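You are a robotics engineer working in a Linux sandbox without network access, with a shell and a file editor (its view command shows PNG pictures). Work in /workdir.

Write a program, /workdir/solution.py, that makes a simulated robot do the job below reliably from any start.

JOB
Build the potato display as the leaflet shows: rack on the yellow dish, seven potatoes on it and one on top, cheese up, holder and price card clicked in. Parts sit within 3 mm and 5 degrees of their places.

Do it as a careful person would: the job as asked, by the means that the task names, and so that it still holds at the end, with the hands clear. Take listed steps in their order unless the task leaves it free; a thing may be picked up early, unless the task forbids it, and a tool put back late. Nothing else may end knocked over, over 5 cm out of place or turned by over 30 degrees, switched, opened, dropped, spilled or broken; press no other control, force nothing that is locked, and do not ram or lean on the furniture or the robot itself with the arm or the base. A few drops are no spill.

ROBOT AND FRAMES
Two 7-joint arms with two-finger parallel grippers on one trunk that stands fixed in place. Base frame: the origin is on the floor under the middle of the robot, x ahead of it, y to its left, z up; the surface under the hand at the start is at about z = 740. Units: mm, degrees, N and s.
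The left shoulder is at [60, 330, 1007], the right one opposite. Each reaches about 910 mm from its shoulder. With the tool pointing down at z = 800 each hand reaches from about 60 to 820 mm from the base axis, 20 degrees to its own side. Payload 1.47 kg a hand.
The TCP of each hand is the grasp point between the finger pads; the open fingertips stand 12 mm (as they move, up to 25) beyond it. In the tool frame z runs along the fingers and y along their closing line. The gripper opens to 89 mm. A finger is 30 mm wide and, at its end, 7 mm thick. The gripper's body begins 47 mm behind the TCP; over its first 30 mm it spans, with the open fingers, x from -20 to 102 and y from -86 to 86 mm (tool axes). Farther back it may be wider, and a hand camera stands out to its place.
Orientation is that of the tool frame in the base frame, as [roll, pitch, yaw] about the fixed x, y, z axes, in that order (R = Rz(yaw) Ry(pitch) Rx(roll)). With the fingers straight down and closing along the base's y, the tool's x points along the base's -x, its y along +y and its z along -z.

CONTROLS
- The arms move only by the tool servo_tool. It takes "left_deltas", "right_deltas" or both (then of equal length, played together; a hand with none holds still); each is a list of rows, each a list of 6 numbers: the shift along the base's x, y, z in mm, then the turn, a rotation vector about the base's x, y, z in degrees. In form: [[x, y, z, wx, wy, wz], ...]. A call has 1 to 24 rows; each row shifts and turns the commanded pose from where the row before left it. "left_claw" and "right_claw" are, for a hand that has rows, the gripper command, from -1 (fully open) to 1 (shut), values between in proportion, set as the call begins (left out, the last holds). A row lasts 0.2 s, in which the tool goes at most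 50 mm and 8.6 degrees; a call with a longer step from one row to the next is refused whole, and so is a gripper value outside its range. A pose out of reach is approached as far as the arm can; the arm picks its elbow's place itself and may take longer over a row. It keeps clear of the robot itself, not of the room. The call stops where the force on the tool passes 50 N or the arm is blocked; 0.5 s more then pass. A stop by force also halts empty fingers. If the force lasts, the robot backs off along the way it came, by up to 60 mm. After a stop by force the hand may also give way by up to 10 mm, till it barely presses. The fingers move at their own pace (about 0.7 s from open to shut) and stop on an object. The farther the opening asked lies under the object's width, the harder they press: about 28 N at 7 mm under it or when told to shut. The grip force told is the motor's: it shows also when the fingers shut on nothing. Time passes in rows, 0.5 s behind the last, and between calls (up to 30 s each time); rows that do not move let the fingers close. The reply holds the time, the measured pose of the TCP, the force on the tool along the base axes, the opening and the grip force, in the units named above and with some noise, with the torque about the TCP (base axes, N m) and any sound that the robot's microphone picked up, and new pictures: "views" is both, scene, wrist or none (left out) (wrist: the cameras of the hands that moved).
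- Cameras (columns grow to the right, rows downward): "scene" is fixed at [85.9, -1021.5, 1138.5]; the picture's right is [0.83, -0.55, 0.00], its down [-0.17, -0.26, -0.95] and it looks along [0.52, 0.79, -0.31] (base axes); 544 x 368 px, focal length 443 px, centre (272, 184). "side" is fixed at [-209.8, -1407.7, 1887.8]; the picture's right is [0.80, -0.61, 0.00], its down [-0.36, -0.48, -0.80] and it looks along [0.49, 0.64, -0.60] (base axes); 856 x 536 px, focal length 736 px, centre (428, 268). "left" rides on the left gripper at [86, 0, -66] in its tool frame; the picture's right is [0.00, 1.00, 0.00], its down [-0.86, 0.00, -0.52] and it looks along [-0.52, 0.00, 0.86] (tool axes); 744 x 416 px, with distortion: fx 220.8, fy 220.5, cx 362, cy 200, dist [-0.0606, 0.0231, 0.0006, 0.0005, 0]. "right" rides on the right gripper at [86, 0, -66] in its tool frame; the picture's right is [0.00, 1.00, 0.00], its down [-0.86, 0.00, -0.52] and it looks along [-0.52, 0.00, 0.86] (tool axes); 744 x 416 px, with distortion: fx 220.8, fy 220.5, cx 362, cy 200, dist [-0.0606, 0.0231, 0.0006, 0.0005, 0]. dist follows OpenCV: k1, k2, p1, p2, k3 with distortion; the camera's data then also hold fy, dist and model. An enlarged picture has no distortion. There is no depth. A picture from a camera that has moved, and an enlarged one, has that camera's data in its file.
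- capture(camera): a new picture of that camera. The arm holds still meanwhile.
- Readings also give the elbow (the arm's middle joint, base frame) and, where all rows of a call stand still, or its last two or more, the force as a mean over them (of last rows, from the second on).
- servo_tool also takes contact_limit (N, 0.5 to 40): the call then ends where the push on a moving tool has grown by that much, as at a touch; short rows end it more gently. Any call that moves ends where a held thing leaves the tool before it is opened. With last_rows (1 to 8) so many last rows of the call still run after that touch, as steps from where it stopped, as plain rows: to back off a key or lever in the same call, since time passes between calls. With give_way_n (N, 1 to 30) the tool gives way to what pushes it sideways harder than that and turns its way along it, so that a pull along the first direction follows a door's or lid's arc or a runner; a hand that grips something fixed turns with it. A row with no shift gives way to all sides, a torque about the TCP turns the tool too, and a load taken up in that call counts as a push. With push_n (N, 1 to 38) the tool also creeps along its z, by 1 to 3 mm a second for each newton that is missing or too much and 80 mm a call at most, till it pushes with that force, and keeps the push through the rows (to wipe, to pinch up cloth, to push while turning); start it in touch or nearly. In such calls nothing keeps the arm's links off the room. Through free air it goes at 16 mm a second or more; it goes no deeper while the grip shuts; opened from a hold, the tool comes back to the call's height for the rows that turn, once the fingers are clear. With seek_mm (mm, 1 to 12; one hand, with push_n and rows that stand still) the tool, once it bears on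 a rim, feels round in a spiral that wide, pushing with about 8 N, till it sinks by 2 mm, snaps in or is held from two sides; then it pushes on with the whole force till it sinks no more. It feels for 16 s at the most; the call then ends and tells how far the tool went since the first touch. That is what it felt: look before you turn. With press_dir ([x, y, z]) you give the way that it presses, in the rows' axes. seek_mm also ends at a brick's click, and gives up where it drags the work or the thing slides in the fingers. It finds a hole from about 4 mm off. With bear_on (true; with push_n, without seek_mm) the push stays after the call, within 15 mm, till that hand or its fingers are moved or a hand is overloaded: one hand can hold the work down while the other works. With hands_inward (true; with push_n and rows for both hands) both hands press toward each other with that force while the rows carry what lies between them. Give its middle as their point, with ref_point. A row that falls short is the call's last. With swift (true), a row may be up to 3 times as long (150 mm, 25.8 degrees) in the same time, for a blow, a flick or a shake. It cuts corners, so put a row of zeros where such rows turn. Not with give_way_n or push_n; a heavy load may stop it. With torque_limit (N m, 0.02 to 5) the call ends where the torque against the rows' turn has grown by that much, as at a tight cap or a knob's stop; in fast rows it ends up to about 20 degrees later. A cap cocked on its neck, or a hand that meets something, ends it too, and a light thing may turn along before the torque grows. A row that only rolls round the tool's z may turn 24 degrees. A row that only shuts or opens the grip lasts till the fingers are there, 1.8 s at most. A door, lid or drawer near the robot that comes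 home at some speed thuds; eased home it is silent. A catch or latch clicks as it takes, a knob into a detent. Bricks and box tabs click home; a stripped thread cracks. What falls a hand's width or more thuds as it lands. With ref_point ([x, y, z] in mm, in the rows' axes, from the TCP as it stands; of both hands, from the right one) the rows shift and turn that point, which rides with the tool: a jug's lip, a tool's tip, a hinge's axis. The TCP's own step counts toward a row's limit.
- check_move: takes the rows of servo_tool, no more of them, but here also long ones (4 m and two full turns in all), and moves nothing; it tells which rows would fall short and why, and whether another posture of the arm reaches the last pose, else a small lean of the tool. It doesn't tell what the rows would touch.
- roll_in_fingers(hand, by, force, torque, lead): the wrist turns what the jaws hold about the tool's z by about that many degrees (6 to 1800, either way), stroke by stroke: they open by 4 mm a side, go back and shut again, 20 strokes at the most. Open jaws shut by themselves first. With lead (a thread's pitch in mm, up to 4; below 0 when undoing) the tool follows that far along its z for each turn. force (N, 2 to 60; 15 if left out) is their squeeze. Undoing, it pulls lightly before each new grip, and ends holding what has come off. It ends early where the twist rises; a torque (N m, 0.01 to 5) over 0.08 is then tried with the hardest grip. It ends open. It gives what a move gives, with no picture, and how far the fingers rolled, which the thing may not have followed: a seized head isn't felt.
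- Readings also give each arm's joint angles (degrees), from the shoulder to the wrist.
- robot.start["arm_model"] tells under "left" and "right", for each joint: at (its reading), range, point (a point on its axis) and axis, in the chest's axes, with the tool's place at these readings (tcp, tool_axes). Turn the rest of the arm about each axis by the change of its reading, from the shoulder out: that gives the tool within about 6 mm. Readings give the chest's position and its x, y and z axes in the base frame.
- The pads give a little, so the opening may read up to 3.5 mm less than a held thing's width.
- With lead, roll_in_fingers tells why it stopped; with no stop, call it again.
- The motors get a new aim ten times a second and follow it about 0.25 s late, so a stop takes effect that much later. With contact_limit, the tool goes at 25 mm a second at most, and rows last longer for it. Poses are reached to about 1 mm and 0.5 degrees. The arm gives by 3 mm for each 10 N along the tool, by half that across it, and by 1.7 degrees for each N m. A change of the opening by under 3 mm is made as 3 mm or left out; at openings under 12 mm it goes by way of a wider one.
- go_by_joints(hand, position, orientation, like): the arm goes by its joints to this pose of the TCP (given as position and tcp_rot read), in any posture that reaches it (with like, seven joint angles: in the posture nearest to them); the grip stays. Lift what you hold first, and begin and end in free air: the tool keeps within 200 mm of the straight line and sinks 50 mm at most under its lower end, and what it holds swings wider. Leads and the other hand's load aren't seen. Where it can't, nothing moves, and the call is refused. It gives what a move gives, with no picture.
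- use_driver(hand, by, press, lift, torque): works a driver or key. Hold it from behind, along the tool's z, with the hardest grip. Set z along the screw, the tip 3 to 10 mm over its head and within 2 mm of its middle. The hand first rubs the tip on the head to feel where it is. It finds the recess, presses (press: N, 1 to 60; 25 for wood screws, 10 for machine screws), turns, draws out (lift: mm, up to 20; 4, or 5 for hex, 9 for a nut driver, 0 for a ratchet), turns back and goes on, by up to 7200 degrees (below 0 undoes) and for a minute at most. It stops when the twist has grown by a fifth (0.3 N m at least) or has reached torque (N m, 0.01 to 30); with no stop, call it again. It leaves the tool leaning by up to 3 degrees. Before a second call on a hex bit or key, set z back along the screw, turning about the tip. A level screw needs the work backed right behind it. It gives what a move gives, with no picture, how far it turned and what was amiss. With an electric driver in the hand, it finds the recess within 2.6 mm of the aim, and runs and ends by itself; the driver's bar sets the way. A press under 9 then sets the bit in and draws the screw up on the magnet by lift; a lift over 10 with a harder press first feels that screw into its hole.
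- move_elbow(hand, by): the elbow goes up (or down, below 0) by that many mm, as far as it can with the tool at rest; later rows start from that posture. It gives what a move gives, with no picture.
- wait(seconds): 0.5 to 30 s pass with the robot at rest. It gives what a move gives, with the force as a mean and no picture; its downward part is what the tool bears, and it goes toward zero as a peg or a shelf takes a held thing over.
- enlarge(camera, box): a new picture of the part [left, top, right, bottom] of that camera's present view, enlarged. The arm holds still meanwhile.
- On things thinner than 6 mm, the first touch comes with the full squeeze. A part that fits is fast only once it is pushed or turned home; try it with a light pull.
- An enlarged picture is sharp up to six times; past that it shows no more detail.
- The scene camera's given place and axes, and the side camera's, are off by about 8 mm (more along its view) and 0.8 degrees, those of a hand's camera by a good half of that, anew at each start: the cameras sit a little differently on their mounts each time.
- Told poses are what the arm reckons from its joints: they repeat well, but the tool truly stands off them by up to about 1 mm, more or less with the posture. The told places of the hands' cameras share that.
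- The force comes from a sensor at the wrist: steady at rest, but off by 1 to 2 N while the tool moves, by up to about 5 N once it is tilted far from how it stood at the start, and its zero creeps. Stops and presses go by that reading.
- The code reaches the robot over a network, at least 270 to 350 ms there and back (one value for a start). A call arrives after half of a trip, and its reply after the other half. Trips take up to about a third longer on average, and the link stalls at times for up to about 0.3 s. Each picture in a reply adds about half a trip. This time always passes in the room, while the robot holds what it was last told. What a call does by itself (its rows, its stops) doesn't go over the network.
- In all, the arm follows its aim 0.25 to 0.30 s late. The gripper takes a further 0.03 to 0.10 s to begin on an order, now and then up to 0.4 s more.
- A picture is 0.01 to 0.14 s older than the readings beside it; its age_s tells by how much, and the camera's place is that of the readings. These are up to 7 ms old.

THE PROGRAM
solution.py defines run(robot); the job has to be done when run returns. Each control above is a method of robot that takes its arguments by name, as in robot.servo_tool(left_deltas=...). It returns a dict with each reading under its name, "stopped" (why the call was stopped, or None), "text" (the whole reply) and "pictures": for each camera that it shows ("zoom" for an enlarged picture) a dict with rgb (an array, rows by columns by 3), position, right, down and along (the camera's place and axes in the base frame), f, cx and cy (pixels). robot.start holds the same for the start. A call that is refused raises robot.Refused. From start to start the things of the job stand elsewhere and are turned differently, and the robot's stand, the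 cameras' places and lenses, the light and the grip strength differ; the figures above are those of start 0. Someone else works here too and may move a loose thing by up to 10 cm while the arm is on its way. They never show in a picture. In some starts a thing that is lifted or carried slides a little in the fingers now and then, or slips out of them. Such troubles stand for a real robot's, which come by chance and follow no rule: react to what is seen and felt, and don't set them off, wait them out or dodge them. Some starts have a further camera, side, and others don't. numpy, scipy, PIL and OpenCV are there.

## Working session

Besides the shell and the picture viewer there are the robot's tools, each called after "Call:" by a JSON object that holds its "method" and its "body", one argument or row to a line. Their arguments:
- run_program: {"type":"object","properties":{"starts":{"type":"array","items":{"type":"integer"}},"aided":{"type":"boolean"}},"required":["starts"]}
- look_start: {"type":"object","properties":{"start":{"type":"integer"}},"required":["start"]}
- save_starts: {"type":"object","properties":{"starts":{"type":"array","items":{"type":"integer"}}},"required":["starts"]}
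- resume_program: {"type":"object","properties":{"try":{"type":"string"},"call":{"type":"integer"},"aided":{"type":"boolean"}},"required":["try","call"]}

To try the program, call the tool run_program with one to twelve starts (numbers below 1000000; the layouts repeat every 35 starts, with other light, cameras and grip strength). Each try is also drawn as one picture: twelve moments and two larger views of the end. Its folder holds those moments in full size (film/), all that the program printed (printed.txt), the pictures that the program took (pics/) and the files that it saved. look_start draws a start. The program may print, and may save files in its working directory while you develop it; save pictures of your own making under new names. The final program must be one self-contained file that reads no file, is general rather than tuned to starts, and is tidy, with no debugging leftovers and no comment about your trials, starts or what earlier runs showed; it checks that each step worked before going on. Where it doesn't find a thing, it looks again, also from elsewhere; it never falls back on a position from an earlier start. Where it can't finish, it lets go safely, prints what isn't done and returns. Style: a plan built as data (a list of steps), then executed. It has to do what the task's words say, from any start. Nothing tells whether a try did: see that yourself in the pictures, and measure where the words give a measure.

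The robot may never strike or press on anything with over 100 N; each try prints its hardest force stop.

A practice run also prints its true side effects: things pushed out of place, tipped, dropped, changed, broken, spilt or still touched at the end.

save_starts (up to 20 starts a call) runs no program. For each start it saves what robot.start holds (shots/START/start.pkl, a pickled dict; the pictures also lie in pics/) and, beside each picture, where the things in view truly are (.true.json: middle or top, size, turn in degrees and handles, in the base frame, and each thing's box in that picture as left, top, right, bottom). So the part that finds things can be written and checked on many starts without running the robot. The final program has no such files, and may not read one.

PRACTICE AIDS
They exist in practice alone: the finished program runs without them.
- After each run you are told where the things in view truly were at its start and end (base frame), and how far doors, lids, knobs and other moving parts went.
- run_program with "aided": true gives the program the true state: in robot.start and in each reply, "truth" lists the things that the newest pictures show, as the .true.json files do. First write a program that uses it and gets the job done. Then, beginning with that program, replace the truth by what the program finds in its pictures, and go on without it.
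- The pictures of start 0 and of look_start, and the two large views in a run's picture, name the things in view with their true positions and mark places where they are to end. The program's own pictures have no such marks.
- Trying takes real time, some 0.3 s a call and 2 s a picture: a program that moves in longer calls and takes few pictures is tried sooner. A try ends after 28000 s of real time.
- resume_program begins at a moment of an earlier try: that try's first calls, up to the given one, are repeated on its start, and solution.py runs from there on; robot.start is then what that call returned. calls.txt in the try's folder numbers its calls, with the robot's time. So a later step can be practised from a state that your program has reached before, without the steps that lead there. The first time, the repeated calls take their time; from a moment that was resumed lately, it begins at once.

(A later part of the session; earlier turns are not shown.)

```bash
cd /workdir/dev; sed -n 1,420p p6_job.py
```

```text
# ---------------------------------------------------------------- the job

class Job:
    """What is known of the table, and for each step of the plan a way to do it and a way to check it."""

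    def __init__(self, robot):
        self.left, self.right = Hand(robot, 'left'), Hand(robot, 'right')
        self.height = 935
        self.dish = self.rack = self.rack_in_dish = self.block = self.holder = self.found = None
        self.dish_home = self.block_home = self.block_goal = self.table_edge = None
        self.tray, self.rack_trim = None, np.zeros(2)
        self.calibrated, self.begun, self.filled = set(), set(), set()
        self.clutter, self.missed, self.fallen = [], [], {}
        self.attempt = 0

    def close_enough(self, pose, place, shift, angle):
        """Whether a part sits on its place; the bounds widen a little with each attempt."""
        slack = 1 + 0.2 * min(self.attempt, 4)
        return pose is not None and apart(pose, place) < shift * slack and angle_between(pose, place) < angle * slack

    def park(self, hand):
        if apart(hand.aim, PARKING[hand.name]) > 5:
            hand.travel(PARKING[hand.name], self.height, width=None if hand.holds else OPEN)
        if hand.twist > 35 and not hand.holds:
            with contextlib.suppress(hand.robot.Refused):
                hand.swing(hand.pose)

    def make_ready(self, hand):
        """Gets the other hand out of the way, and this arm out of a twisted posture."""
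        self.park(self.left if hand is self.right else self.right)
        if hand.twist > 70 and not hand.holds:
            self.park(hand)

    # ---- looking for things

    def candidates(self, known, spot, farthest):
        """Where a thing was last seen, and then where wide pictures from several viewpoints suggest that it is."""
        if known is not None:
            yield known
        for eye, tilt in VIEWPOINTS:
            self.make_ready(self.right)
            self.right.travel(self.right.eye_at(eye, 0, tilt), self.height)
            yield from [pose for pose in spot(self.right.picture()) if 330 < pose[0, 3] < farthest][:2]

    def overhead(self, pose, height, half):
        self.make_ready(self.right)
        self.right.travel(self.right.eye_over(pose[:3, 3], height), self.height)
        return self.right.close_up(pose[:3, 3], half)

    def find_dish(self):
        """Measures the dish from above and returns the picture."""
        for guess in self.candidates(self.dish, spot_dish, 820):
            for _ in range(3):
                view = self.overhead(guess, 310, 165)
                dish = see_dish(view, guess)
                if dish is None:
                    break
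                if apart(dish, guess) < 12:
                    self.dish = dish
                    return view
                guess = dish
        raise Trouble('the dish is not to be seen')

    def find_rack_on_dish(self):
        view, rack = self.find_dish(), None
        if self.rack_in_dish is not None:
            rack = see_rack(view, nearby(self.dish @ self.rack_in_dish, x=(4, 2), y=(4, 2)), count_cells=False)
        if rack is None:
            rack = see_rack(view, nearby(self.dish @ RACK_SEAT, x=(12, 2), y=(12, 2), yaw=(6, 1.5)))
        if rack is None or rack[2, 3] < RIM_Z - 15:
            return None
        self.rack, self.rack_in_dish = rack, inv(self.dish) @ rack
        return rack

    def confirm_rack(self, view, free=AXES, model=RACK):
        rack = see_rack(view, nearby(self.rack, x=(4, 2), y=(4, 2)), free, False, model)
        need(rack is not None and apart(rack, self.rack) < 3 and angle_between(rack, self.rack) < 2.5, 'the rack is not where it was')
        self.rack = rack

    def find_loose_rack(self):
        """The rack on the table or, if it has been taken up before, askew on the dish."""
        for height in (RACK_Z, RIM_Z + 4) if 'rack' in self.begun else (RACK_Z,):
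            for guess in self.candidates(None, lambda view: spot_rack(view, height), 820):
                rack = see_lying_rack(self.overhead(guess, 330, 185), guess)
                if rack is not None:
                    self.table_edge = self.table_edge or rack[1, 3] - 140
                    return rack
        raise Trouble('the rack is not to be seen')

    def find_block(self):
        """Measures the block from above and returns the picture."""
        for guess in self.candidates(self.block, spot_block, 990):
            self.make_ready(self.right)
            self.right.travel(self.right.eye_at(apply(guess, (0, -120, 360)), 0, 30), self.height)
            view = self.right.close_up(shifted(guess, z=35)[:3, 3], 135)
            block = see_block(view, guess)
            if block is not None:
                self.block = block
                return view
        raise Trouble('the block is not to be seen')

    def potato_near(self, hand, guess, radius=30):
        return see_potato(hand.close_up(guess[:3, 3], radius + 20), any_way_up(guess), radius)[0]

    def near_leaflet(self, points):
        """Whether any of the points comes near the leaflet that leans behind the tray."""
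        return (points[:, 0] - self.tray[0, 3] - 0.35 * (points[:, 2] - 827)).max() > 180

    def fallen_potato(self, hand, blob):
        """The ways that a yellow thing may lie: on its side if its cheese shows from any side, else face down."""
        for facing in hand.bearing(blob) + np.array([150, 90, 30, -30, -90, -150]):
            poses = [hand.eye_on(blob[:3, 3], 270, facing, tilt) for tilt in (-8, 0, 10, 20)]
            poses = [pose for pose in poses if hand.stretch(pose) < REACH and not self.near_leaflet(apply(pose, CAMERA_CORNERS))]
            if poses:
                hand.travel(poses[0], poses[0][2, 3])
                guesses = (tipped(blob, tilt, facing + np.arange(-45, 46, 15)) for tilt in (74, 90, 50))
                potato = see_potato(hand.close_up(blob[:3, 3] - (0, 0, 15), 50), guesses, 25)[0]
                if potato is not None:
                    return [potato]
        hand.travel(hand.eye_over(blob[:3, 3], 230), self.height)
        return see_face_down(hand.close_up(blob[:3, 3] - (0, 0, 28), 60), blob)

    def misses(self, pose):
        """How often the fingers have failed to take a potato there."""
        return sum(apart(pose, other) < 25 for other in self.missed)

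    def neighbours(self, hand, blob, blobs):
        """What lies round a yellow thing; those close by are measured, or else taken to fill a circle."""
        others = []
        for other in (other for other in blobs if other is not blob):
            seen = self.potato_near(hand, other) if apart(other, blob) < 80 else other
            others += [seen] if seen is not None and tilt_of(seen) < 15 else [other, other @ level(0, 0, 0, 90)]
        return others

    def spare_among(self, hand, blobs):
        """The potatoes among yellow things, the easy ones first, each with what lies round it."""
        def bother(blob):
            return self.misses(blob), sum(apart(other, blob) < 80 for other in blobs), norm(blob[:3, 3] - self.right.shoulder)

        doubtful = []
        for blob in sorted(blobs, key=bother):
            potato = self.potato_near(hand, blob)
            if potato is None or not stands(potato):
                doubtful.append(blob)
            elif potato[2, 3] < blob[2, 3] + 45:
                yield potato, self.neighbours(hand, blob, blobs)
        for blob in doubtful:
            hand = min(self.left, self.right, key=lambda hand: hand.stretch(blob @ tool((0, 0, 0), 0)))
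            self.make_ready(hand)
            ways = self.fallen_potato(hand, blob)
            others = self.neighbours(hand, blob, blobs) if ways else []
            yield from ((potato, others) for potato in ways)

    def yellow_things(self, hand, eye, tilt):
        """What may be potatoes beside the dish, as seen from one viewpoint."""
        self.make_ready(hand)
        hand.travel(hand.eye_at(eye, 0, tilt), self.height, width=OPEN)
        return [blob for blob in spot_potatoes(hand.picture(), POTATO_Z)
                if norm(blob[:2, 3] - eye[:2]) < 380 and not self.behind_dish(blob, eye)
                and (self.block is None or apart(blob, self.block) > 135)]

    def behind_dish(self, blob, eye):
        """Whether the line of sight to a yellow thing meets the dish or what lies on it."""
        if self.dish is None:
            return False
        part = (RIM_Z + 45 - blob[2, 3]) / (eye[2] - blob[2, 3])
        return beyond_rim(self.dish, line(blob[:3, 3], blob[:3, 3] + part * (eye - blob[:3, 3]), 4)).min() < 5

    def tray_known(self):
        return self.tray is not None

    def look_for_tray(self):
        blobs = self.yellow_things(self.left, LOOKOUTS[self.attempt % len(LOOKOUTS)], 31)
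        self.tray = need(find_tray([blob for blob in blobs if 300 < blob[0, 3] < 790]), 'the potatoes are not to be seen')

    def loose_potatoes(self):
        """Potatoes beside the dish, from one viewpoint after another."""
        def in_bounds(blob):
            x, y = blob[:2, 3] - self.tray[:2, 3]
            return -345 < x < 170 and -560 < y < 220

        views = [(self.left, apply(self.tray, eye), 18) for eye in TRAY_VIEWS] + [(self.right, *view) for view in VIEWPOINTS]
        for count, (hand, eye, tilt) in enumerate(views):
            blobs = list(filter(in_bounds, self.yellow_things(hand, eye, tilt)))
            self.clutter = blobs + (self.clutter if count else [])
            yield from self.spare_among(hand, blobs)

    def stray_potatoes(self, name):
        """Potatoes on the rack that fill no place, beginning with one that has just missed its own."""
        seated = [self.place(other) for other in self.filled]
        if self.found is not None:
            yield self.found, seated
        blobs = [blob for blob in spot_potatoes(self.find_dish(), self.place('middle')[2, 3])
                 if beyond_rim(self.dish, blob[:3, 3]) < 0 and all(apart(blob, place) > 30 for place in seated)]
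        for potato, others in self.spare_among(self.right, blobs):
            yield potato, others + seated

    # ---- the cameras

    def camera_known(self, name):
        return name in self.calibrated

    def calibrate(self, name):
        """Finds how a hand's camera sits on its mount by looking at one potato from five sides."""
        potato = need(next((potato for potato, _ in self.loose_potatoes() if tilt_of(potato) < 10), None), 'no potato is to be seen')
        hand = self.left if name == 'left' else self.right
        self.make_ready(hand)
        potato, sightings = upright(potato, POTATO_Z), []
        for facing, tilt, distance, side in CALIBRATION_VIEWS:
            pose = hand.eye_on(potato[:3, 3], distance, hand.bearing(potato) / 2 + facing, tilt) @ level(0, side, 0)
            if hand.stretch(pose) < REACH:
                hand.travel(pose, 900 if sightings else self.height)
                view = hand.close_up(potato[:3, 3], 55)
                seen, points, pixels = see_potato(view, [any_way_round(potato)], 35)
                if seen is not None:
                    potato = upright(seen, POTATO_Z)
                    sightings.append((view, points, pixels))
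        need(len(sightings) >= 4, 'the potato was not seen from enough sides')
        mount, _, misfit = solve_mount(sightings, potato)
        need(misfit < 0.3, 'the pictures of the potato disagree')
        hand.mount = mount
        self.calibrated.add(name)

    # ---- the dish and the rack

    def card_tilts(self, rack):
        """The tilts of the hand with which it can bring the card to the holder of a rack."""
        seat = shifted(card_seat(rack), z=22)
        return [tilt for tilt in (25, 35, 45, 55) if self.right.stretch(card_grip(seat, tilt)) <= REACH + 3]

    def within_reach(self, dish):
        rack = dish @ RACK_SEAT
        hovers = [rack @ tool((x, y, z + 40), 0) for x, y, z in PLACES.values()]
        return bool(self.card_tilts(rack)) and all(self.right.stretch(hover) <= REACH + 8 for hover in hovers)

    def dish_in_reach(self):
        self.find_dish()
        return self.within_reach(self.dish)

    def draw_dish(self):
        """Hooks two fingertips into the dish and draws it toward the robot."""
        hand, dish = self.right, self.dish
        self.dish_home = dish if self.dish_home is None else self.dish_home
        way = next((way for way in range(0, 200, 2) if self.within_reach(dish @ level(0, 3 - way, 0))), None)
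        hook = dish @ tool((0, -90, -14), 90)
        hand.travel(shifted(hook, z=45), self.height, width=50)
        need(hand.push(hook, 5, 8), 'the fingers met the dish on their way in')
        need(hand.push(dish @ tool((0, -HOOK_REACH - need(way, 'the dish is too far off'), -14), 90), 5, 25), 'the dish sticks')
        self.dish = dish @ level(0, -way, 0)
        hand.go(self.dish @ tool((0, -90, -14), 90), step=10)
        hand.rise(self.height, width=OPEN)

    def rack_sits(self):
        self.found = self.find_rack_on_dish() if 'rack' in self.begun else None
        return self.close_enough(self.found, self.dish @ RACK_SEAT, 1.0, 1.0) and self.found[2, 3] < self.dish[2, 3] + 6.5

    def choose_tab(self, rack, seat):
        """The tab and the side to hold the rack by, so that the arm is at ease at both ends of the way."""
        def strain(choice):
            grips = [shifted(tab_grip(pose, *choice), z=40) for pose in (rack, seat)]
            return sum(max(0, self.right.stretch(grip) - 600) * 3 + 0.05 * self.right.stretch(grip)
                       + max(0, self.right.wrist_turn(grip) - 130) for grip in grips)

        return sorted(itertools.product((1, -1), (1, -1)), key=strain)[self.attempt // 3 % 2]

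    def set_rack(self):
        """Sets the rack on the dish; after a near miss the aim is trimmed by most of that miss."""
        hand, seat, self.rack_in_dish = self.right, self.dish @ RACK_SEAT, None
        if self.found is not None and apart(self.found, seat) < 3:
            self.rack_trim += 0.8 * (seat - self.found)[:2, 3]
        seat = shifted(seat, *self.rack_trim)
        if not hand.holds:
            rack = self.find_loose_rack() if self.found is None else self.found
            grip = tab_grip(rack, *self.choose_tab(rack, seat))
            hand.travel(shifted(grip, z=40), self.height, width=30)
            again = see_rack(hand.picture(), nearby(rack, x=(4, 2), y=(4, 2)), FLAT, count_cells=False)
            need(again is not None and apart(again, rack) < 3, 'the rack is not where it was')
            need(hand.push(grip, 5, 8), 'the fingers met the rack on their way down')
            hand.take(rack, 0.8, 3.5, 'rack')
            self.begun.add('rack')
        centre = hand.load[:3, 3]
        near = apart(hand.source, seat) < 30 and angle_between(hand.source, seat) < 10
        height = hand.carrying_to(seat)[2, 3] + 32 if near else self.height
        hand.rise(height, step=20)
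        hand.go(hand.under(hand.carrying_to(seat), height), step=30, spin=7, pivot=centre)
        hand.go(shifted(hand.carrying_to(seat), z=32), step=15, pivot=centre)
        for rise in (12, 3):
            view = hand.picture()
            need(dish_still_at(view, self.dish), 'the dish is not where it was')
            hand.seen_holding(see_rack(view, hand.slid((6, 1.5), (10, 1.25)), count_cells=False), 'rack')
            hand.settle(shifted(hand.carrying_to(seat), z=rise))
        hand.push(shifted(hand.carrying_to(seat), z=-1.5), 1, 6)
        hand.let_go(14)
        hand.rise(self.height, step=20)
        hand.let_go(OPEN)

    # ---- the potatoes

    def place(self, name):
        return upright(self.rack) @ level(*PLACES[name])

    def potato_sits(self, name):
        self.found = None
        self.filled.discard(name)
        if name in self.begun and not self.right.holds:
            need(self.find_rack_on_dish(), 'the rack is not seen on the dish')
            potato = self.potato_near(self.right, self.place(name))
            if potato is not None and (name != 'top' or potato[2, 3] > self.place(name)[2, 3] - 15):
                self.found = potato
        if self.close_enough(self.found, self.place(name), 1.5, 2.5):
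            self.filled.add(name)
        return name in self.filled

    def room_for(self, hand, pose, width, others):
        """Whether a hand reaches a pose from above and keeps clear of potatoes, dish, leaflet and pouches there."""
        plumb, half, beside_dish = tool(pose[:3, 3], facing_of(pose)), width / 2, pose[2, 3] < RIM_Z
        fingers = apply(plumb, [(x, side * (half + out), 0) for x in (-15, 0, 15) for side in (-1, 1) for out in (0, 9)])
        knuckles = apply(plumb, [(x, side * (half + 25), 0) for x in (-15, 15) for side in (-1, 1)])
        camera = apply(pose, CAMERA_CORNERS)
        balls = ([(*apply(other, (0, 0, -20)), 32) for other in others + list(map(self.place, self.filled))]
                 + [(*point, 0) for point in apply(self.dish, DISH[::4, :3])])
        hemmed_in = beside_dish and (beyond_rim(self.dish, np.r_[knuckles, camera]).min() < 2 or self.near_leaflet(camera)
                                     or camera[:, 1].max() > self.tray[1, 3] + 215)
        return (hand.stretch(shifted(pose, z=45)) < REACH + (-15 if beside_dish else 10) and hand.wrist_turn(pose) < 160
                and clear_of(others, fingers) and hand.clearance(pose, np.array(balls)) > -12 and not hemmed_in)

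    def take_potato(self, potato, grip):
        hand, hold = grip.hand, tool((0, 0, 0), grip.spin, grip.tilt)
        self.make_ready(hand)
        hand.travel(shifted(stance(potato) @ hold, z=55), self.height, width=grip.width)
        if stands(potato) or (grip.spin == 0 and tilt_of(potato) < 120):
            seen = see_potato(hand.close_up(potato[:3, 3], 42), [leaning(potato)], 22)[0]
            need(seen is not None and apart(seen, potato) < 10, 'the potato is not where it was')
            potato = seen
        hand.settle(shifted(stance(potato) @ hold, z=25 if stands(potato) else 45))
        need(hand.push(stance(potato) @ hold, 5, 6), 'the fingers met something on their way down')
        hand.take(potato, 47, grip.width - 7, 'potato')

    def free_spot(self, hand, potato, held_at, others):
        """A tool pose that sets a potato down, as upright as may be, where there is room and the right hand reaches."""
        def release(spot, facing):
            poses = (tool(spot, facing, tilt) for tilt in range(-10, 46 if tilt_of(potato) < 120 else 61, 5))
            return min(poses, key=lambda pose: tilt_of(pose @ load))

        load, facings = inv(held_at) @ potato, [0, 30, -30, 60, -60, 90, -90]
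        if stands(potato):
            facings = facing_of(held_at) - wrap(yaw_of(potato), 180) + np.array([0, 180, 90, -90])
        others = others + [blob for blob in self.clutter if apart(blob, potato) > 30]
        spots = [spot for spot in apply(self.tray, [(x, y, POTATO_GRIP[2]) for x, y in FREE_SPOTS])
                 if all(norm(spot[:2] - other[:2, 3]) > 82 for other in others) and beyond_rim(self.dish, spot) > 75
                 and self.right.stretch(tool(spot + (0, 0, 45), 0)) < REACH - 20]
        poses = (release(spot, facing) for spot in spots for facing in facings)
        return next((pose for pose in poses if self.room_for(hand, pose, 80, others)), None)

    def move_aside(self, hand, others):
        pose = need(self.free_spot(hand, hand.source, hand.pose, others), 'there is no free spot')
        short = hand.source[2, 3] < RIM_Z and apart(pose, hand.aim) < 260 and stands(hand.source)
        hand.travel(shifted(pose, z=55), 860 if short else self.height - 20, step=30)
        hand.push(shifted(pose, z=-16), 5, 3)
        need(hand.holds, 'the potato has left the fingers')
        if hand.pose[2, 3] > pose[2, 3] + 10:
            return self.move_aside(hand, others + [level(*pose[:3, 3])])
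        hand.let_go(hand.load_width + 12)
        hand.go(shifted(hand.aim, z=45), step=15)

    def goes_straight_on(self, potato, grip):
        """Whether a grip holds a potato so that it can be set on the rack."""
        return grip.hand is self.right and grip.spin % 180 == 0 and grip.tilt == 0 and tilt_of(potato) < 15

    def grips_for(self, potato, others):
        """The grips that there is room for and that lead on, less those that have failed twice."""
        def serves(grip):
            pose = stance(potato) @ tool((0, 0, 0), grip.spin, grip.tilt)
            return self.room_for(grip.hand, pose, grip.width, others) and (
                self.goes_straight_on(potato, grip) or self.free_spot(grip.hand, potato, pose, others) is not None)

        return itertools.islice(filter(serves, potato_grips(potato, self.left, self.right)), self.misses(potato) // 2, None)

    def fetch_potato(self, name):
        """Takes a potato across its width in the right hand; one that cannot be taken so is first moved aside."""
        for _ in range(10):
            strays = self.stray_potatoes(name) if name in self.begun else []
            choices = ((potato, others, grip) for potato, others in itertools.chain(strays, self.loose_potatoes())
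                       for grip in self.grips_for(potato, others))
            potato, others, grip = need(next(choices, None), 'no potato is to be had')
            self.found = None
            self.missed.append(potato)
            self.take_potato(potato, grip)
            self.missed.pop()
            if self.goes_straight_on(potato, grip):
                return
            self.move_aside(grip.hand, others)
        raise Trouble('no potato comes to lie where the right hand can take it')

    def set_potato(self, name):
        hand = self.right
        if not hand.holds:
            self.fetch_potato(name)
        self.begun.add(name)
        hand.travel(shifted(hand.carrying_to(self.place(name)), z=45), self.height - 20, step=30)
        need(hand.holds, 'the potato has left the fingers')
        self.confirm_rack(hand.picture())
        expected = hand.pose @ hand.load
        hand.seen_holding(see_potato(hand.close_up(expected[:3, 3], 38), [leaning(expected)], 14)[0], 'potato')
        need(hand.push(shifted(hand.carrying_to(self.place(name)), z=10), 5, 4), 'something lies in the potato\'s way')
        hand.settle(shifted(hand.carrying_to(self.place(name)), z=4))
        hand.push(shifted(hand.carrying_to(self.place(name)), z=-1.5), 1.5, 3)
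        hand.let_go(62)
        hand.go(shifted(hand.aim, z=45), step=15)

    # ---- the block

    def card_tilt(self, card):
        """The tilt that serves best for taking a card and for setting it in, and how far it stretches the arm to take it."""
        return min((self.right.stretch(shifted(card_grip(card, tilt), z=50)), tilt) for tilt in self.card_tilts(self.rack) or [55])[::-1]

    def handy(self, block, margin=0):
        holder = shifted(stem_grip(block @ HOLDER_STAND, 30), z=50)
```

```bash
cd /workdir/dev; sed -n 421,810p p6_job.py; cat p7_plan.py
```

```text
        return max(self.card_tilt(block @ CARD_STAND)[1], self.right.stretch(holder)) <= REACH - margin

    def block_in_reach(self):
        self.found = self.find_block()
        return self.handy(self.block, 0 if self.block_home is None else -4)

    def take_holder(self, holder, tilt):
        hand = self.right
        grip = stem_grip(holder, tilt)
        hand.travel(holder @ level(0, -32, 12) @ inv(holder) @ grip, self.height, width=44)
        guesses = nearby(holder, x=(9, 1.5), y=(9, 1.5))
        view = hand.picture()
        seen = see_outline([(view, holder_model(view, holder, 26), lightness)], guesses, FLAT, least=0.4)
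        need(seen is not None and apart(seen, holder) < 6, 'the holder is not where it was')
        need(hand.push(grip, 5, 8), 'the fingers met something on their way to the holder')
        hand.take(holder, 9, 14, 'holder')

    def leave_holder(self):
        hand = self.right
        away = upright(hand.aim @ hand.load)[:3, :3] @ (0, -28, 14)
        hand.let_go(36)
        hand.go(shifted(hand.aim, *away), step=10)
        hand.rise(self.height, step=25)
        hand.let_go(OPEN)

    def display(self):
        """Balls that cover what stands up from the rack."""
        potatoes = [(x, y, z - 18, 32) for x, y, z in map(PLACES.get, self.filled)]
        balls = np.array(RACK_BALLS + potatoes + (SIGN_BALLS if 'holder' in self.begun else []))
        return np.c_[apply(self.rack, balls[:, :3]), balls[:, 3]]

    def right_bound(self):
        """How far to the right the table is known to go, by where the rack and the block have lain."""
        return min(self.table_edge, apply(self.block, BLOCK_ENDS)[:, 1].min())

    def draw_block(self):
        """Draws the block nearer by the holder's stem, in two pulls where the first needs a flat hand."""
        hand, block, display, edge = self.right, self.block, self.display(), self.right_bound()
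        grip = inv(block) @ hand.easiest([stem_grip(block @ HOLDER_STAND, tilt) for tilt in (30, 45, 60)], REACH - 10)

        def room_at(pose):
            return min(beyond_rim(self.dish, apply(pose, BLOCK_AND_HAND[:, :3])).min(),
                       apply(pose, BLOCK_ENDS)[:, 1].min() - edge + 40,
                       hand.clearance(pose @ level(0, -28, 0) @ grip, display) + 15)

        goals = (plan_draw(block, lambda pose: self.handy(pose, margin), room_at) for margin in (24, 10))
        way = arc(block, need(next((goal for goal in goals if goal is not None), None), 'there is no room to draw the block'), 8)
        if tilt_of(grip) < 145:
            near = [hand.stretch(stem_grip(pose @ HOLDER_STAND, 30)) < 590 for pose in way] + [True]
            way = way[:near.index(True) + 1]
        self.take_holder(need(see_standing_holder(self.found, block), 'the holder is not seen in the block'), 180 - tilt_of(grip))
        self.block_home = block if self.block_home is None else self.block_home
        grip = inv(block) @ hand.aim
        moved = hand.follow([pose @ grip for pose in way], contact_limit=15)
        self.block = upright(hand.aim @ inv(grip), BLOCK_Z)
        self.leave_holder()
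        need(moved, 'the block sticks')

    def shove(self, way, width):
        """Pushes a thing with two fingertips that bear on its near side."""
        hand = self.right
        hand.travel(shifted(way[0], z=45), self.height, width=width)
        need(hand.push(way[0], 5, 6), 'the fingers met something on their way down')
        hand.follow(way[1:], contact_limit=30)
        hand.go(shifted(hand.aim, *turn('z', facing_of(hand.aim)) @ (-15, 0, 10)), step=10)
        hand.rise(self.height, width=OPEN)

    def block_back(self):
        if self.block_home is None:
            return True
        self.find_block()
        return apart(self.block, self.block_home) < 35 + 2 * self.attempt and angle_between(self.block, self.block_home) < 20

    def return_block(self):
        """Shoves the block as near to its home as lets the hand stay well clear of the display."""
        def way_to(home):
            return plan_shove(self.right, self.block, home, (0, -40, -6), (10, 20, 30, 40, 50))

        def cost(home):
            room = min(self.right.clearance(pose, self.display()) for pose in way_to(home))
            return apart(home, self.block_home) + angle_between(home, self.block_home) + 4 * max(0, 45 - room)

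        home = min(nearby(self.block_home, x=(18, 18), y=(18, 18), yaw=(12, 6)), key=cost)
        self.shove(way_to(home), OPEN)
        self.block = home

    def dish_back(self):
        return self.dish_home is None or (self.find_dish() and apart(self.dish, self.dish_home) < 35)

    def return_dish(self):
        self.shove(plan_shove(self.right, self.dish, self.dish_home, (0, -DISH_HALF - 16, -6), (30,)), 60)
        self.dish = self.dish_home

    # ---- the holder and the card

    def click_in(self, line_up, depth, force, name):
        """Lines what is held up over its mouth by the cameras, and pushes it home."""
        hand = self.right
        for attempt in range(4):
            goal = hand.carrying_to(line_up(depth))
            hand.push(shifted(goal, z=-5), 1.5, force)
            if attempt > 0 and hand.pose[2, 3] > goal[2, 3] + 4 and hand.holds:
                hand.send([[0] * 6] * 2, push_n=force, seek_mm=4, press_dir=[0, 0, -1])
                hand.aim = hand.pose
            if 'snap' in hand.reply['text']:
                self.begun.add(name)
                return
            need(hand.holds, f'the {name} has left the fingers')
            hand.go(shifted(hand.aim, z=goal[2, 3] + depth + 9 - hand.aim[2, 3]), step=5)
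        raise Trouble(f'the {name} does not click in')

    def holder_seat(self):
        return upright(self.rack) @ HOLDER_SEAT

    def holder_sits(self):
        if 'holder' not in self.begun or self.right.holds:
            return False
        need(self.find_rack_on_dish(), 'the rack is not seen on the dish')
        seat = self.holder_seat()
        for height in (170, 240):
            self.holder = see_set_holder(self.overhead(seat @ level(0, 0, 125), height, 60), seat)
            if self.holder is not None:
                break
        return self.close_enough(self.holder, seat, 4, 4) and self.holder[2, 3] < seat[2, 3] + 3

    def line_up_holder(self, depth):
        """Measures the holder in the fingers where its grey tip shows against a potato, and brings it over the socket."""
        hand = self.right
        for _ in range(3):
            hand.go(hand.carrying_to(self.place('back right') @ level(0, 6, 18)), step=15)
            expected = hand.pose @ hand.load
            wide, close = hand.picture(), hand.close_up(expected[:3, 3], 30)
            looks = [(wide, bar_model(wide, expected), blackness), (close, tip_model(close, expected), greyness)]
            hand.seen_holding(see_outline(looks, hand.slid((6, 1.5), (10, 1)), AXES, least=0.4), 'holder')
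            hand.go(shifted(hand.carrying_to(self.holder_seat()), z=58), step=15)
            hand.settle(shifted(hand.carrying_to(self.holder_seat()), z=depth + 6))
            wide, expected = hand.picture(), hand.pose @ hand.load
            self.confirm_rack(wide, FLAT, RACK_REAR)
            again = see_outline([(wide, bar_model(wide, expected), blackness)], hand.slid((6, 1.5), (0, 1)), AXES[:3], least=0.4)
            if again is not None and norm(again[:3, 3] - expected[:3, 3]) < 1:
                return self.holder_seat()
            hand.go(shifted(hand.aim, z=28), step=15)
        raise Trouble('the holder keeps sliding in the fingers')

    def set_holder(self):
        hand = self.right
        if not hand.holds:
            need(self.find_rack_on_dish(), 'the rack is not seen on the dish')
            standing = see_standing_holder(self.find_block(), self.block)
            if standing is None:
                self.pick_up_holder()
            else:
                self.take_holder(standing, 30)
            hand.go(shifted(hand.aim, z=35), step=8)
        over = hand.carrying_to(self.place('back right'))
        hand.travel(shifted(over, z=25), over[2, 3] + 44, step=30)
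        self.click_in(self.line_up_holder, SOCKET[2], 16, 'holder')
        self.height = 990
        self.leave_holder()

    def watch_sign(self):
        """A picture of the holder's bar and the card from the left hand."""
        bar = apply(self.holder, (0, 0, 150))
        toward = self.left.bearing(self.holder) + 12
        eyes = [self.left.eye_at(bar - turn('z', toward) @ (back, 0, -130), toward + 188, -15) for back in range(280, 540, 20)]
        pose = self.left.easiest(eyes, REACH - 30)
        if apart(self.left.aim, pose) > 10:
            self.left.travel(pose, self.height)
        return self.left.close_up(bar, 75)

    def bar_in(self, view, box):
        look = view, holder_model(view, self.holder, 95, box), lightness
        return need(see_outline([look], nearby(self.holder, x=(6, 1.5), z=(6, 1.5)), UPRIGHT, least=0.4),
                    'the holder is not where it was')

    def line_up_card(self, depth):
        """Measures the card against the bar in one picture, so that what the left arm is off drops out."""
        hand, seat = self.right, self.holder @ CARD_SEAT
        for _ in range(4):
            hand.pause()
            view, expected = self.watch_sign(), hand.pose @ hand.load
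            bar = self.bar_in(view, BAR)
            edges = card_model(view, expected, 0)
            card = see_outline([(view, edges[edges[:, 2] < 55], lightness)], hand.slid((8, 2), (12, 1.5)), UPRIGHT)
            hand.seen_holding(None if card is None else self.holder @ inv(bar) @ card, 'card')
            hover = shifted(hand.carrying_to(seat), z=depth + 15)
            lined_up = apart(hand.pose @ hand.load, seat) < 0.6 and angle_between(hand.pose, hover) < 0.8
            hand.settle(hover)
            if lined_up:
                break
        return seat

    def card_sits(self):
        if 'card' not in self.begun or self.right.holds:
            return False
        view = self.watch_sign()
        seat = self.bar_in(view, BAR_FRONT) @ CARD_SEAT
        card = see_outline([(view, card_model(view, seat, 14), lightness)], nearby(seat, x=(4, 2), z=(12, 2)), UPRIGHT)
        return self.close_enough(card, seat, 2.5, 3) and card[2, 3] < seat[2, 3] + 2

    def take_card(self, card):
        hand = self.right
        grip = card_grip(card, self.card_tilt(card)[0])
        hand.travel(shifted(grip, z=35), self.height, width=24)
        view = hand.picture()
        edges = block_model(view, self.block)
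        block = see_outline([(view, edges[edges[:, 0] < 0], woodiness)], nearby(self.block, x=(9, 3), y=(9, 3)), FLAT, 3, 0.3)
        need(block is not None and apart(block, self.block) < 8, 'the block is not where it was')
        hand.settle(shifted(grip, z=25))
        need(hand.push(grip, 5, 4), 'the fingers met the card on their way down')
        hand.take(card, 0.8, 3.5, 'card')
        hand.go(shifted(hand.aim, z=45), step=8)

    def set_card(self):
        hand = self.right
        if not hand.holds:
            standing = see_standing_card(self.find_block(), self.block)
            if (standing is None or tilt_of(standing) > 1) and self.find_fallen('card', spot_cards, see_lying_card):
                self.pick_up_card()
            else:
                self.take_card(need(standing, 'the card is not to be seen'))
        above = shifted(self.holder @ CARD_SEAT, z=30)
        if apart(hand.aim @ hand.load, above) > 60:
            beside = hand.easiest([hand.carrying_to(above @ level(130, -back, 0)) for back in range(0, 121, 30)], REACH - 10)
            hand.rise(beside[2, 3], step=25)
            hand.go(beside, step=30)
        hand.go(hand.carrying_to(above), step=20)
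        self.click_in(self.line_up_card, BAR[1][2] - CARD_SEAT[2, 3], 10, 'card')
        self.height = 1045
        hand.let_go(30)
        hand.go(shifted(hand.aim, *self.holder[:3, :3] @ (50, -5, 40)), step=15)
        hand.let_go(OPEN)

    # ---- a holder or card that has fallen

    def find_fallen(self, name, spot, see):
        """Whether a thing is found lying on the table; the search begins where it was last left."""
        def spot_beside_dish(view):
            return [pose for pose in spot(view) if beyond_rim(self.dish, pose[:3, 3]) > 0]

        for guess in self.candidates(self.fallen.get(name), spot_beside_dish, 1000):
            self.fallen[name] = see(self.overhead(guess, 330, 110), guess, self.block)
            if self.fallen[name] is not None:
                self.block_home = self.block if self.block_home is None else self.block_home
                return True
        return False

    def room_on_table(self, pose):
        """How much room the right hand has with its fingertips down on the table; below zero where it cannot go."""
        hand, fingers = self.right, apply(pose, list(itertools.product((-15, 15), (-24, 0, 24), (25, 10))))
        block = np.c_[apply(self.block, np.array(BLOCK_BALLS)[:, :3]), np.array(BLOCK_BALLS)[:, 3]]
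        return min(beyond_block(self.block, fingers).min(), hand.clearance(pose, np.r_[self.display(), block]),
                   REACH + 8 - hand.stretch(shifted(pose, z=20)), 160 - hand.wrist_turn(pose))

    def take_lying_holder(self, grip):
        """Lowers the open fingers astride the holder till they touch, and shuts them just above that."""
        hand = self.right
        hand.travel(hand.under(grip, grip[2, 3] + 40), self.height, width=32)
        hand.settle(hand.aim)
        need(not hand.push(shifted(grip, z=-6), 3, 3), 'the fingers do not find the table')
        hand.settle(shifted(hand.pose, z=0.8))
        lying = upright(self.fallen['holder'], TABLE_Z + 4 + hand.pose[2, 3] - grip[2, 3])
        hand.take(lying @ HOLDER_LYING, 8, 19, 'holder')

    def pick_up_holder(self):
        """Takes a fallen holder by its neck; one that cannot be taken so is first laid where it can."""
        def room_at(lying):
            parts = apply(lying, [(-49, 0, 0), (49, 0, 0), (0, -123, 0)])
            grips = neck_grip(lying), hand.carrying_to(lying @ HOLDER_LYING)
            room = min(beyond_block(self.block, parts).min() - 10, beyond_rim(self.dish, parts).min() - 10,
                       parts[:, 1].min() - self.right_bound() + 40, *map(self.room_on_table, grips))
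            return min(room, 20) - sum(0.05 * hand.wrist_turn(grip) + 0.1 * max(0, 380 - hand.stretch(grip)) for grip in grips)

        hand = self.right
        for _ in range(4):
            need(self.find_fallen('holder', spot_holder, see_lying_holder), 'the holder is not to be seen')
            lying = self.fallen['holder']
            if tilt_of(lying) < 5 and lying[2, 3] < TABLE_Z + 12 and self.room_on_table(neck_grip(lying)) > 5:
                self.take_lying_holder(neck_grip(lying))
                hand.source = self.block @ HOLDER_STAND
                return
            grips = [grip for grip in lying_grips(lying) if self.room_on_table(grip) > -10]
            need(len(grips) > 0, 'the holder has fallen out of reach')
            self.take_lying_holder(sorted(grips, key=lambda grip: -min(self.room_on_table(grip), 8))[self.attempt % len(grips)])
            goal = max((level(x, y, TABLE_Z + 5, yaw) for x, y in OPEN_GROUND for yaw in range(-240, 1, 20)), key=room_at)
            hand.travel(shifted(hand.carrying_to(goal @ HOLDER_LYING), z=30), 900, step=25)
            hand.push(shifted(hand.aim, z=-35), 3, 3)
            self.fallen['holder'] = goal
            hand.let_go(32)
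            hand.withdraw(self.height)
        raise Trouble('the holder does not come to lie where it can be taken')

    def drag_card(self, card, stop, spin):
        """Presses two fingertips on the card and drags it toward a stop; it follows most of the way and part of the turn."""
        def feasible(stroke):
            return all(hand.stretch(pose) < REACH + 8 and hand.clearance(pose, self.display()) > 0 for pose in stroke)

        hand, way = self.right, (stop - card[:3, 3]) * (1, 1, 0)
        way *= min(1.1, 110 / norm(way))
        spots = [spot for radius in (16, 28) for spot in sorted(
            apply(card, ring((0, 0, 1), radius)), key=lambda spot: 0.002 * spot @ way - min(beyond_block(self.block, spot), 50))]
        strokes = ((fingertips_on(spot, hand.bearing(card) + aside - twirl / 2, tilt),
                    fingertips_on(spot + way, hand.bearing(card) + aside + twirl / 2, tilt))
                   for spot in spots for tilt, twirl in ((0, spin), (0, 0), (20, 0), (35, 0), (50, 0)) for aside in (0, -30, 30, -60))
        start, end = need(next(filter(feasible, strokes), None), 'the card has fallen out of reach')
        hand.travel(hand.under(start, start[2, 3] + 25), self.height, width=20)
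        need(not hand.push(shifted(start, z=-10), 3, 3), 'the fingers do not find the card')
        hand.follow(hand.path(shifted(end, z=hand.aim[2, 3] - start[2, 3]), 6, 5, (0, 0, 0)), push_n=8, press_dir=[0, 0, -1])
        hand.aim = hand.pose
        self.fallen['card'] = shifted(card, *0.8 * way)
        hand.withdraw(self.height)

    def pinch_card(self, card, tilt, edge):
        """Takes a card that juts over the table's front edge by its faces, with a level hand."""
        hand, card = self.right, upright(card, TABLE_Z + 2) @ CARD_LYING
        grip = card_grip(card, tilt)
        foremost = apply(inv(edge) @ grip, [(15, 0, 25), (-15, 0, 25)])[:, 0].max()
        grip = shifted(grip, *edge[:3, 0] * min(0, -3 - foremost))
        upper, lower = edge @ tool((100, 0, 260), -90), grip @ level(0, 0, -30)
        hand.travel(upper, self.height, width=24)
        posture = list(hand.read('joint angles'))
        try:
            hand.swing(shifted(lower, z=200), LEVEL_POSTURE)
            hand.go(lower, step=15)
            hand.settle(lower)
            need(hand.push(grip, 4, 4), 'the fingers met something on their way to the card')
            hand.take(card, 0.8, 3.5, 'card')
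            hand.source = self.block @ CARD_STAND
        finally:
            hand.withdraw(TABLE_Z + 200)
            hand.swing(upper, posture)

    def pick_up_card(self):
        """Drags a fallen card to the table's front edge, turning it on the way, and takes it there."""
        def room_at(points):
            return np.min([beyond_block(self.block, points) - 62, beyond_rim(self.dish, points) - 100,
                           points[:, 1] - rightmost, 865 - norm(points[:, :2] - hand.shoulder[:2], axis=1)], 0)

        hand, tilt = self.right, min(self.card_tilts(self.rack), default=55)
        hand.travel(hand.eye_at(EDGE_VIEW, 0, 0), self.height, width=OPEN)
        edge = need(see_table_edge(hand.picture()), 'the table\'s edge is not to be seen')
        rightmost = min(edge[1, 3], self.right_bound()) - 20
        corners = apply(self.block, [(x, y, TABLE_Z - BLOCK_Z) for x in (-180, 180) for y in (-87, 87)])
        for _ in range(25):
            card = self.fallen['card']
            x, y, _ = apply(inv(edge), card[:3, 3])
            spin = wrap(yaw_of(edge) + 120 - tilt - yaw_of(card))
            if x > 160 or abs(y) > 20 or abs(spin) > (15 if x < 60 else 8):
                lane = apply(edge, (210 if x < 140 else 100, 0, 0))
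                stop = plan_route(upright(card, TABLE_Z)[:3, 3], lane, corners, room_at)
            elif x > 14:
                stop = apply(edge, (max(10, x / 4), 0, 0))
            else:
                return self.pinch_card(card, tilt, edge)
            self.drag_card(card, stop, np.clip(spin / 0.6, -90, 90))
            need(self.find_fallen('card', spot_cards, see_lying_card), 'the card is not to be seen')
        raise Trouble('the card does not come to the table\'s edge')

    # ---- ending a step

    def hands_clear(self):
        return all(not hand.holds and apart(hand.aim, PARKING[hand.name]) < 5 for hand in (self.left, self.right))

    def clear_hands(self):
        self.recover()
        self.park(self.left)
        self.park(self.right)

    def recover(self, for_good=False):
        """Puts what is held back where it was taken, and raises both hands."""
        for hand in (self.left, self.right):
            hand.pause()
            hand.aim = hand.pose
            if hand.holds:
                source = hand.carrying_to(hand.source)
                hand.travel(shifted(source, z=40), self.height)
                hand.push(shifted(source, z=-1), 3, 5)
                if for_good or hand.pose[2, 3] < source[2, 3] + 5:
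                    hand.let_go(hand.load_width + 14)
            elif hand.load is not None or hand.read('width') < 10:
                hand.let_go(hand.read('width') + 20)
            hand.withdraw(self.height)
            if not hand.holds:
                hand.let_go(OPEN)


# ---------------------------------------------------------------- the plan

Step = collections.namedtuple('Step', 'name check action details tidying', defaults=((), False))

LOWER_PLACES = [name for name in PLACES if name != 'top']
PLAN = [
    Step('potatoes found', Job.tray_known, Job.look_for_tray),
    *(Step(f'{name} camera calibrated', Job.camera_known, Job.calibrate, (name,)) for name in ('left', 'right')),
    Step('dish within reach', Job.dish_in_reach, Job.draw_dish),
    Step('rack on the dish', Job.rack_sits, Job.set_rack),
    Step('block within reach', Job.block_in_reach, Job.draw_block),
    *(Step(f'{name} potato on the rack', Job.potato_sits, Job.set_potato, (name,)) for name in LOWER_PLACES),
    *(Step(f'{name} potato still in place', Job.potato_sits, Job.set_potato, (name,)) for name in LOWER_PLACES[:-1]),
    Step('potato on top', Job.potato_sits, Job.set_potato, ('top',)),
    Step('block still within reach', Job.block_in_reach, Job.draw_block),
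    Step('holder clicked in', Job.holder_sits, Job.set_holder),
    Step('price card clicked in', Job.card_sits, Job.set_card),
    Step('block back in its place', Job.block_back, Job.return_block, tidying=True),
    Step('dish back in its place', Job.dish_back, Job.return_dish, tidying=True),
    Step('hands clear', Job.hands_clear, Job.clear_hands, tidying=True),
]


def carry_out(job, step, troubles):
    """Acts and checks until a step has worked or its attempts are spent."""
    for attempt in range(ATTEMPTS + 1):
        job.attempt = max(0, attempt - 1)
        try:
            if step.check(job, *step.details):
                return True
            if attempt < ATTEMPTS:
                step.action(job, *step.details)
        except troubles as trouble:
            print(f'{step.name}: {trouble}')
            with contextlib.suppress(*troubles):
                job.recover()
    with contextlib.suppress(*troubles):
        job.recover(for_good=True)
    return False


def run(robot):
    job, troubles, undone = Job(robot), (Trouble, robot.Refused), []
    for step in PLAN:
        if (undone and not step.tidying) or not carry_out(job, step, troubles):
            undone.append(step.name)
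    print('Not done: ' + '; '.join(undone) if undone else 'The potato display is built.')
```

```bash
cd /workdir/dev; cat p4_sign.py; grep -n "!" ../runs/038_start53/log.txt | head -40
```

```text
# ---------------------------------------------------------------- seeing the block, the holder and the card

HOLDER_STAND, CARD_STAND = level(-57.5, 0, -22), level(57.5, 0, -22)
HOLDER_LYING = frame(turn('x', -88.5)) @ level(0, 0, -123)
CARD_LYING = frame(turn('x', -90)) @ level(0, 0, -35, 180)


def silhouette(box, eye, spacing=4):
    """The outline of a box (lowest and highest corner) as seen from a point; the box lies on the same side all round."""
    box, edges = np.array(box, float), []
    for axis, side in itertools.product(range(3), (0, 1)):
        if (eye[axis] - box[side, axis]) * (2 * side - 1) > 0:
            corners = [np.roll((side, u, v), axis) for u, v in ((0, 0), (1, 0), (1, 1), (0, 1))][::2 * side - 1]
            edges += loop(np.array([box[corner, range(3)] for corner in corners]))
    pairs = [(tuple(a), tuple(b)) for a, b in edges]
    return outline([(a, b) for a, b in pairs if (b, a) not in pairs], spacing)


def hidden(points, box, eye):
    """Which points lie behind a box as seen from a point."""
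    with np.errstate(divide='ignore'):
        cuts = (np.array(box, float)[:, None] - eye) / (points[:, :3] - eye)
    enter, leave = cuts.min(0).max(1), cuts.max(0).min(1)
    return (enter < leave) & (enter < 1)


def eye_in(view, pose):
    return apply(inv(pose), view.pose[:3, 3])


def block_model(view, pose):
    return silhouette(BLOCK, eye_in(view, pose), 6)


def bar_model(view, pose, lowest=0):
    edges = silhouette(BAR, eye_in(view, pose), 2)
    return edges[edges[:, 2] >= lowest]


def tip_model(view, pose):
    edges = silhouette(STEM, eye_in(view, pose), 1)
    return edges[edges[:, 2] < 4]


def holder_model(view, pose, lowest, box=BAR):
    """The bar's outline, and that of the stem above a height, which runs the other way as the stem is the lighter."""
    eye = eye_in(view, pose)
    bar, stem = silhouette(box, eye), silhouette(STEM, eye, 3)
    stem = stem[(stem[:, 2] >= lowest) & (stem[:, 2] < STEM[1][2] - 2) & ~hidden(stem, BAR, eye)]
    return np.r_[bar * (1, 1, 1, -1, -1, -1), stem]


def card_model(view, pose, lowest):
    edges = silhouette(CARD, eye_in(view, pose), 3)
    return edges[edges[:, 2] >= lowest]


def spot_block(view):
    """Rough poses of wooden oblongs of the block's size, likeliest first."""
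    wood, yaws, scores = table_map(view, np.clip(woodiness(view.rgb), 0, 70), BLOCK_Z - 7, 4), range(-174, 1, 6), []
    for yaw in yaws:
        x, y = np.abs(stencil_axes(160, 4, yaw)) - np.reshape(BLOCK[1][:2], (2, 1, 1))
        inner, outer = (x < -5) & (y < -4), (x < 35) & (y < 34) & ((x > 9) | (y > 14))
        scores.append(np.nan_to_num(stand_out(wood, inner, outer), nan=-1))
    return [level(*table_point(row, column, 4), BLOCK_Z, yaws[np.argmax(scores, 0)[row, column]])
            for value, row, column in peaks(np.max(scores, 0), 8, 30) if value > 12]


def beyond_block(block, points):
    """Level distance of points from the block."""
    return norm(np.maximum(np.abs(apply(inv(block), points)[..., :2]) - BLOCK[1][:2], 0), axis=-1)


def see_block(view, guess):
    guesses = nearby(guess, x=(28, 4), y=(28, 4), yaw=(12, 3))
    return see_outline([(view, block_model(view, guess), woodiness)], guesses, FLAT, gap=3, least=0.4)


def see_standing_holder(view, block):
    guess = block @ HOLDER_STAND
    guesses = nearby(guess, x=(6, 1.5), y=(6, 1.5), yaw=(8, 4))
    return see_outline([(view, holder_model(view, guess, 26), lightness)], guesses, FLAT)


def see_set_holder(view, seat):
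    """The holder near its seat, going by the black top of its bar; or None."""
    looks, light = [(view, bar_model(view, seat, BAR[1][2]), blackness)], view.rgb.max(-1)
    holder = see_outline(looks, nearby(seat, x=(4, 2), y=(8, 2), z=(12, 3)), FLAT + ('z',))
    top = view.plan(light, (seat if holder is None else holder) @ level(0, 0, BAR[1][2]), (40, 2), 1)
    return holder if np.median(top) < 0.6 * np.median(light) else None


def see_standing_card(view, block):
    """The card as it stands in its slot, square or askew; or None."""
    guess = block @ CARD_STAND
    looks = [(view, card_model(view, guess, 26), lightness)]
    card = see_outline(looks, nearby(guess, x=(6, 1.5), y=(6, 1.5), yaw=(8, 4)), FLAT, least=0.7)
    if card is None:
        guesses = nearby(guess @ level(0, 0, 50), x=(36, 3), z=(15, 3), pitch=(30, 6))
        card = see_outline(looks, [pose @ level(0, 0, -35) for pose in guesses], ('y',) + UPRIGHT, least=0.7)
    wood, face = (np.median(view.plan(woodiness(view.rgb), plane, (30, 12), 2)) for plane in (
        block @ HOLDER_STAND @ level(0, 0, 22), (guess if card is None else card) @ frame(turn('x', 90), (0, 0, 50))))
    return card if face < wood / 2 else None


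# ---------------------------------------------------------------- seeing a fallen holder or card

def spot_holder(view):
    """Rough poses of black oblongs of the size of the holder's bar."""
    light = table_map(view, view.rgb.max(-1), TABLE_Z + 5, 2).T
    contours = cv2.findContours((light < 0.5 * np.nanmedian(light)).astype(np.uint8), cv2.RETR_LIST, cv2.CHAIN_APPROX_SIMPLE)[0]
    return [level(*table_point(*middle, 2), TABLE_Z + 5, angle + 90 * np.argmax(size))
            for middle, size, angle in map(cv2.minAreaRect, contours) if 38 < max(size) < 60 and 3 < min(size) < 16]


def see_lying_holder(view, guess, block):
    """The pose of the bar of a fallen holder: z leaves its upper face, and y runs from the tip to the bar."""
    eye, stances = view.pose[:3, 3], [(0, 0)]
    if beyond_block(block, guess[:3, 3]) < 130:
        stances += [(0, -16), (0, -32), (0, -46), (0, -58), (14, 6), (28, 0), (28, 16), (45, 25)]
    for (rise, slope), yaw in itertools.product(stances, (0, 180)):
        start = shifted(guess, *(eye - guess[:3, 3]) * rise / (eye[2] - guess[2, 3])) @ twist((0, 0, 0, 0, 0, yaw))
        lying = twist((0, 0, 0, slope, 0, 0)) @ HOLDER_LYING
        edges = holder_model(view, start @ lying, 40)
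        looks = [(view, edges[edges[:, 2] < 113], lightness), (view, bar_model(view, start @ lying), blackness)]
        guesses = [pose @ lying for pose in nearby(start, x=(12, 3), y=(12, 3), yaw=(12, 3))]
        holder = see_outline(looks, guesses, AXES, least=0.82)
        if holder is not None:
            return holder @ inv(HOLDER_LYING)
    return None


def spot_cards(view):
    """Poses of light four-cornered things of the card's size that rest on the table or the block, best fit first."""
    light, fits = cv2.GaussianBlur(lightness(view.rgb), (0, 0), 1), []
    model = np.array([(-45, 35, 0), (45, 35, 0), (45, -35, 0), (-45, -35, 0)], float)
    for rise in (12, 24, 36, 48):
        mask = cv2.morphologyEx((light > np.median(light) + rise).astype(np.uint8), cv2.MORPH_CLOSE, np.ones((5, 5)))
        for hull in map(cv2.convexHull, cv2.findContours(mask, cv2.RETR_LIST, cv2.CHAIN_APPROX_SIMPLE)[0]):
            corners = cv2.approxPolyDP(hull, 0.04 * cv2.arcLength(hull, True), True)
            if len(corners) == 4 and cv2.contourArea(hull) > 200:
                plain = (view.rays(corners) @ view.pose[:3, :3])[:, :2].copy()
                for points in (model, np.roll(model, 1, 0)):
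                    _, turns, shifts, errors = cv2.solvePnPGeneric(points, plain, np.eye(3), None, flags=cv2.SOLVEPNP_IPPE)
                    for spin, shift, error in zip(turns, shifts, errors.ravel()):
                        pose = view.pose @ frame(cv2.Rodrigues(spin)[0], shift.ravel())
                        height = apply(pose, model)[:, 2].min() - TABLE_Z
                        fits.append((error * norm(shift) + 20 * abs(height) / norm(shift), pose))
    return [pose for misfit, pose in sorted(fits, key=lambda fit: fit[0]) if misfit < 4]


def see_lying_card(view, guess, block):
    """The pose of the middle of a fallen card: z leaves its upper face, and y runs toward its title."""
    steepest = 60 if beyond_block(block, guess[:3, 3]) < 70 else 20
    for start in [pose for pose in spot_cards(view) if apart(pose, guess) < 90 and tilt_of(pose) < steepest][:4]:
        card = start @ CARD_LYING
        card = see_outline([(view, card_model(view, card, 0), lightness)], [card], AXES, least=0.6)
        if card is not None:
            ends = [card @ inv(CARD_LYING) @ level(0, 0, 0, yaw) for yaw in (0, 180)]
            return min(ends, key=lambda end: view.plan(lightness(view.rgb), end @ level(0, 26, 0), (25, 3), 0.5).mean())
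    return None


def see_table_edge(view):
    """A level pose on the table's front edge where a level hand has room beside the robot's stand; x points into the table."""
    edges = outline([((0, 50, 0), (0, -50, 0))], 3)
    guesses = nearby(level(*FREE_EDGE, TABLE_Z), x=(100, 2))
    return see_outline([(view, edges, lightness)], guesses, ('x', 'yaw'), gap=3, least=0.7)
102:    ! #586 dragcard 1856s r [820.0, -631.7, 767.8] [-0.3, -2.8, 2.5] 19.6 [-27, 68, 6, 70, -8, -8, 0] stopped in row 13 (right hand): the force on the tool passed its limit at 50 N (the readings are from after the stop); the commanded pose is now the measured one
206:    ! #1291 dragcard 3102s r [802.9, -606.4, 767.8] [0.3, -2.6, 1.7] 20.4 [-23, 64, -4, 75, -39, -12, 37] stopped in row 8 (right hand): the force on the tool passed its limit at 50 N (the readings are from after the stop); the commanded pose is now the measured one
210:    ! #1310 dragcard 3136s r [803.2, -606.2, 767.7] [0.2, -2.5, 2.0] 20.4 [-23, 64, -5, 75, -40, -12, 39] stopped in row 8 (right hand): the force on the tool passed its limit at 50 N (the readings are from after the stop); the commanded pose is now the measured one
284:    ! #1795 dragcard 3993s r [799.0, -602.0, 767.8] [0.6, -3.3, 1.4] 19.6 [-22, 62, 3, 81, -2, -14, -1] stopped in row 6 (right hand): the force on the tool passed its limit at 50 N (the readings are from after the stop); the commanded pose is now the measured one
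316:    ! #2014 dragcard 4382s r [819.1, -637.9, 767.8] [1.0, -4.2, 1.3] 20.4 [-28, 69, 7, 69, -8, -7, -1] stopped in row 14 (right hand): the force on the tool passed its limit at 50 N (the readings are from after the stop); the commanded pose is now the measured one
```

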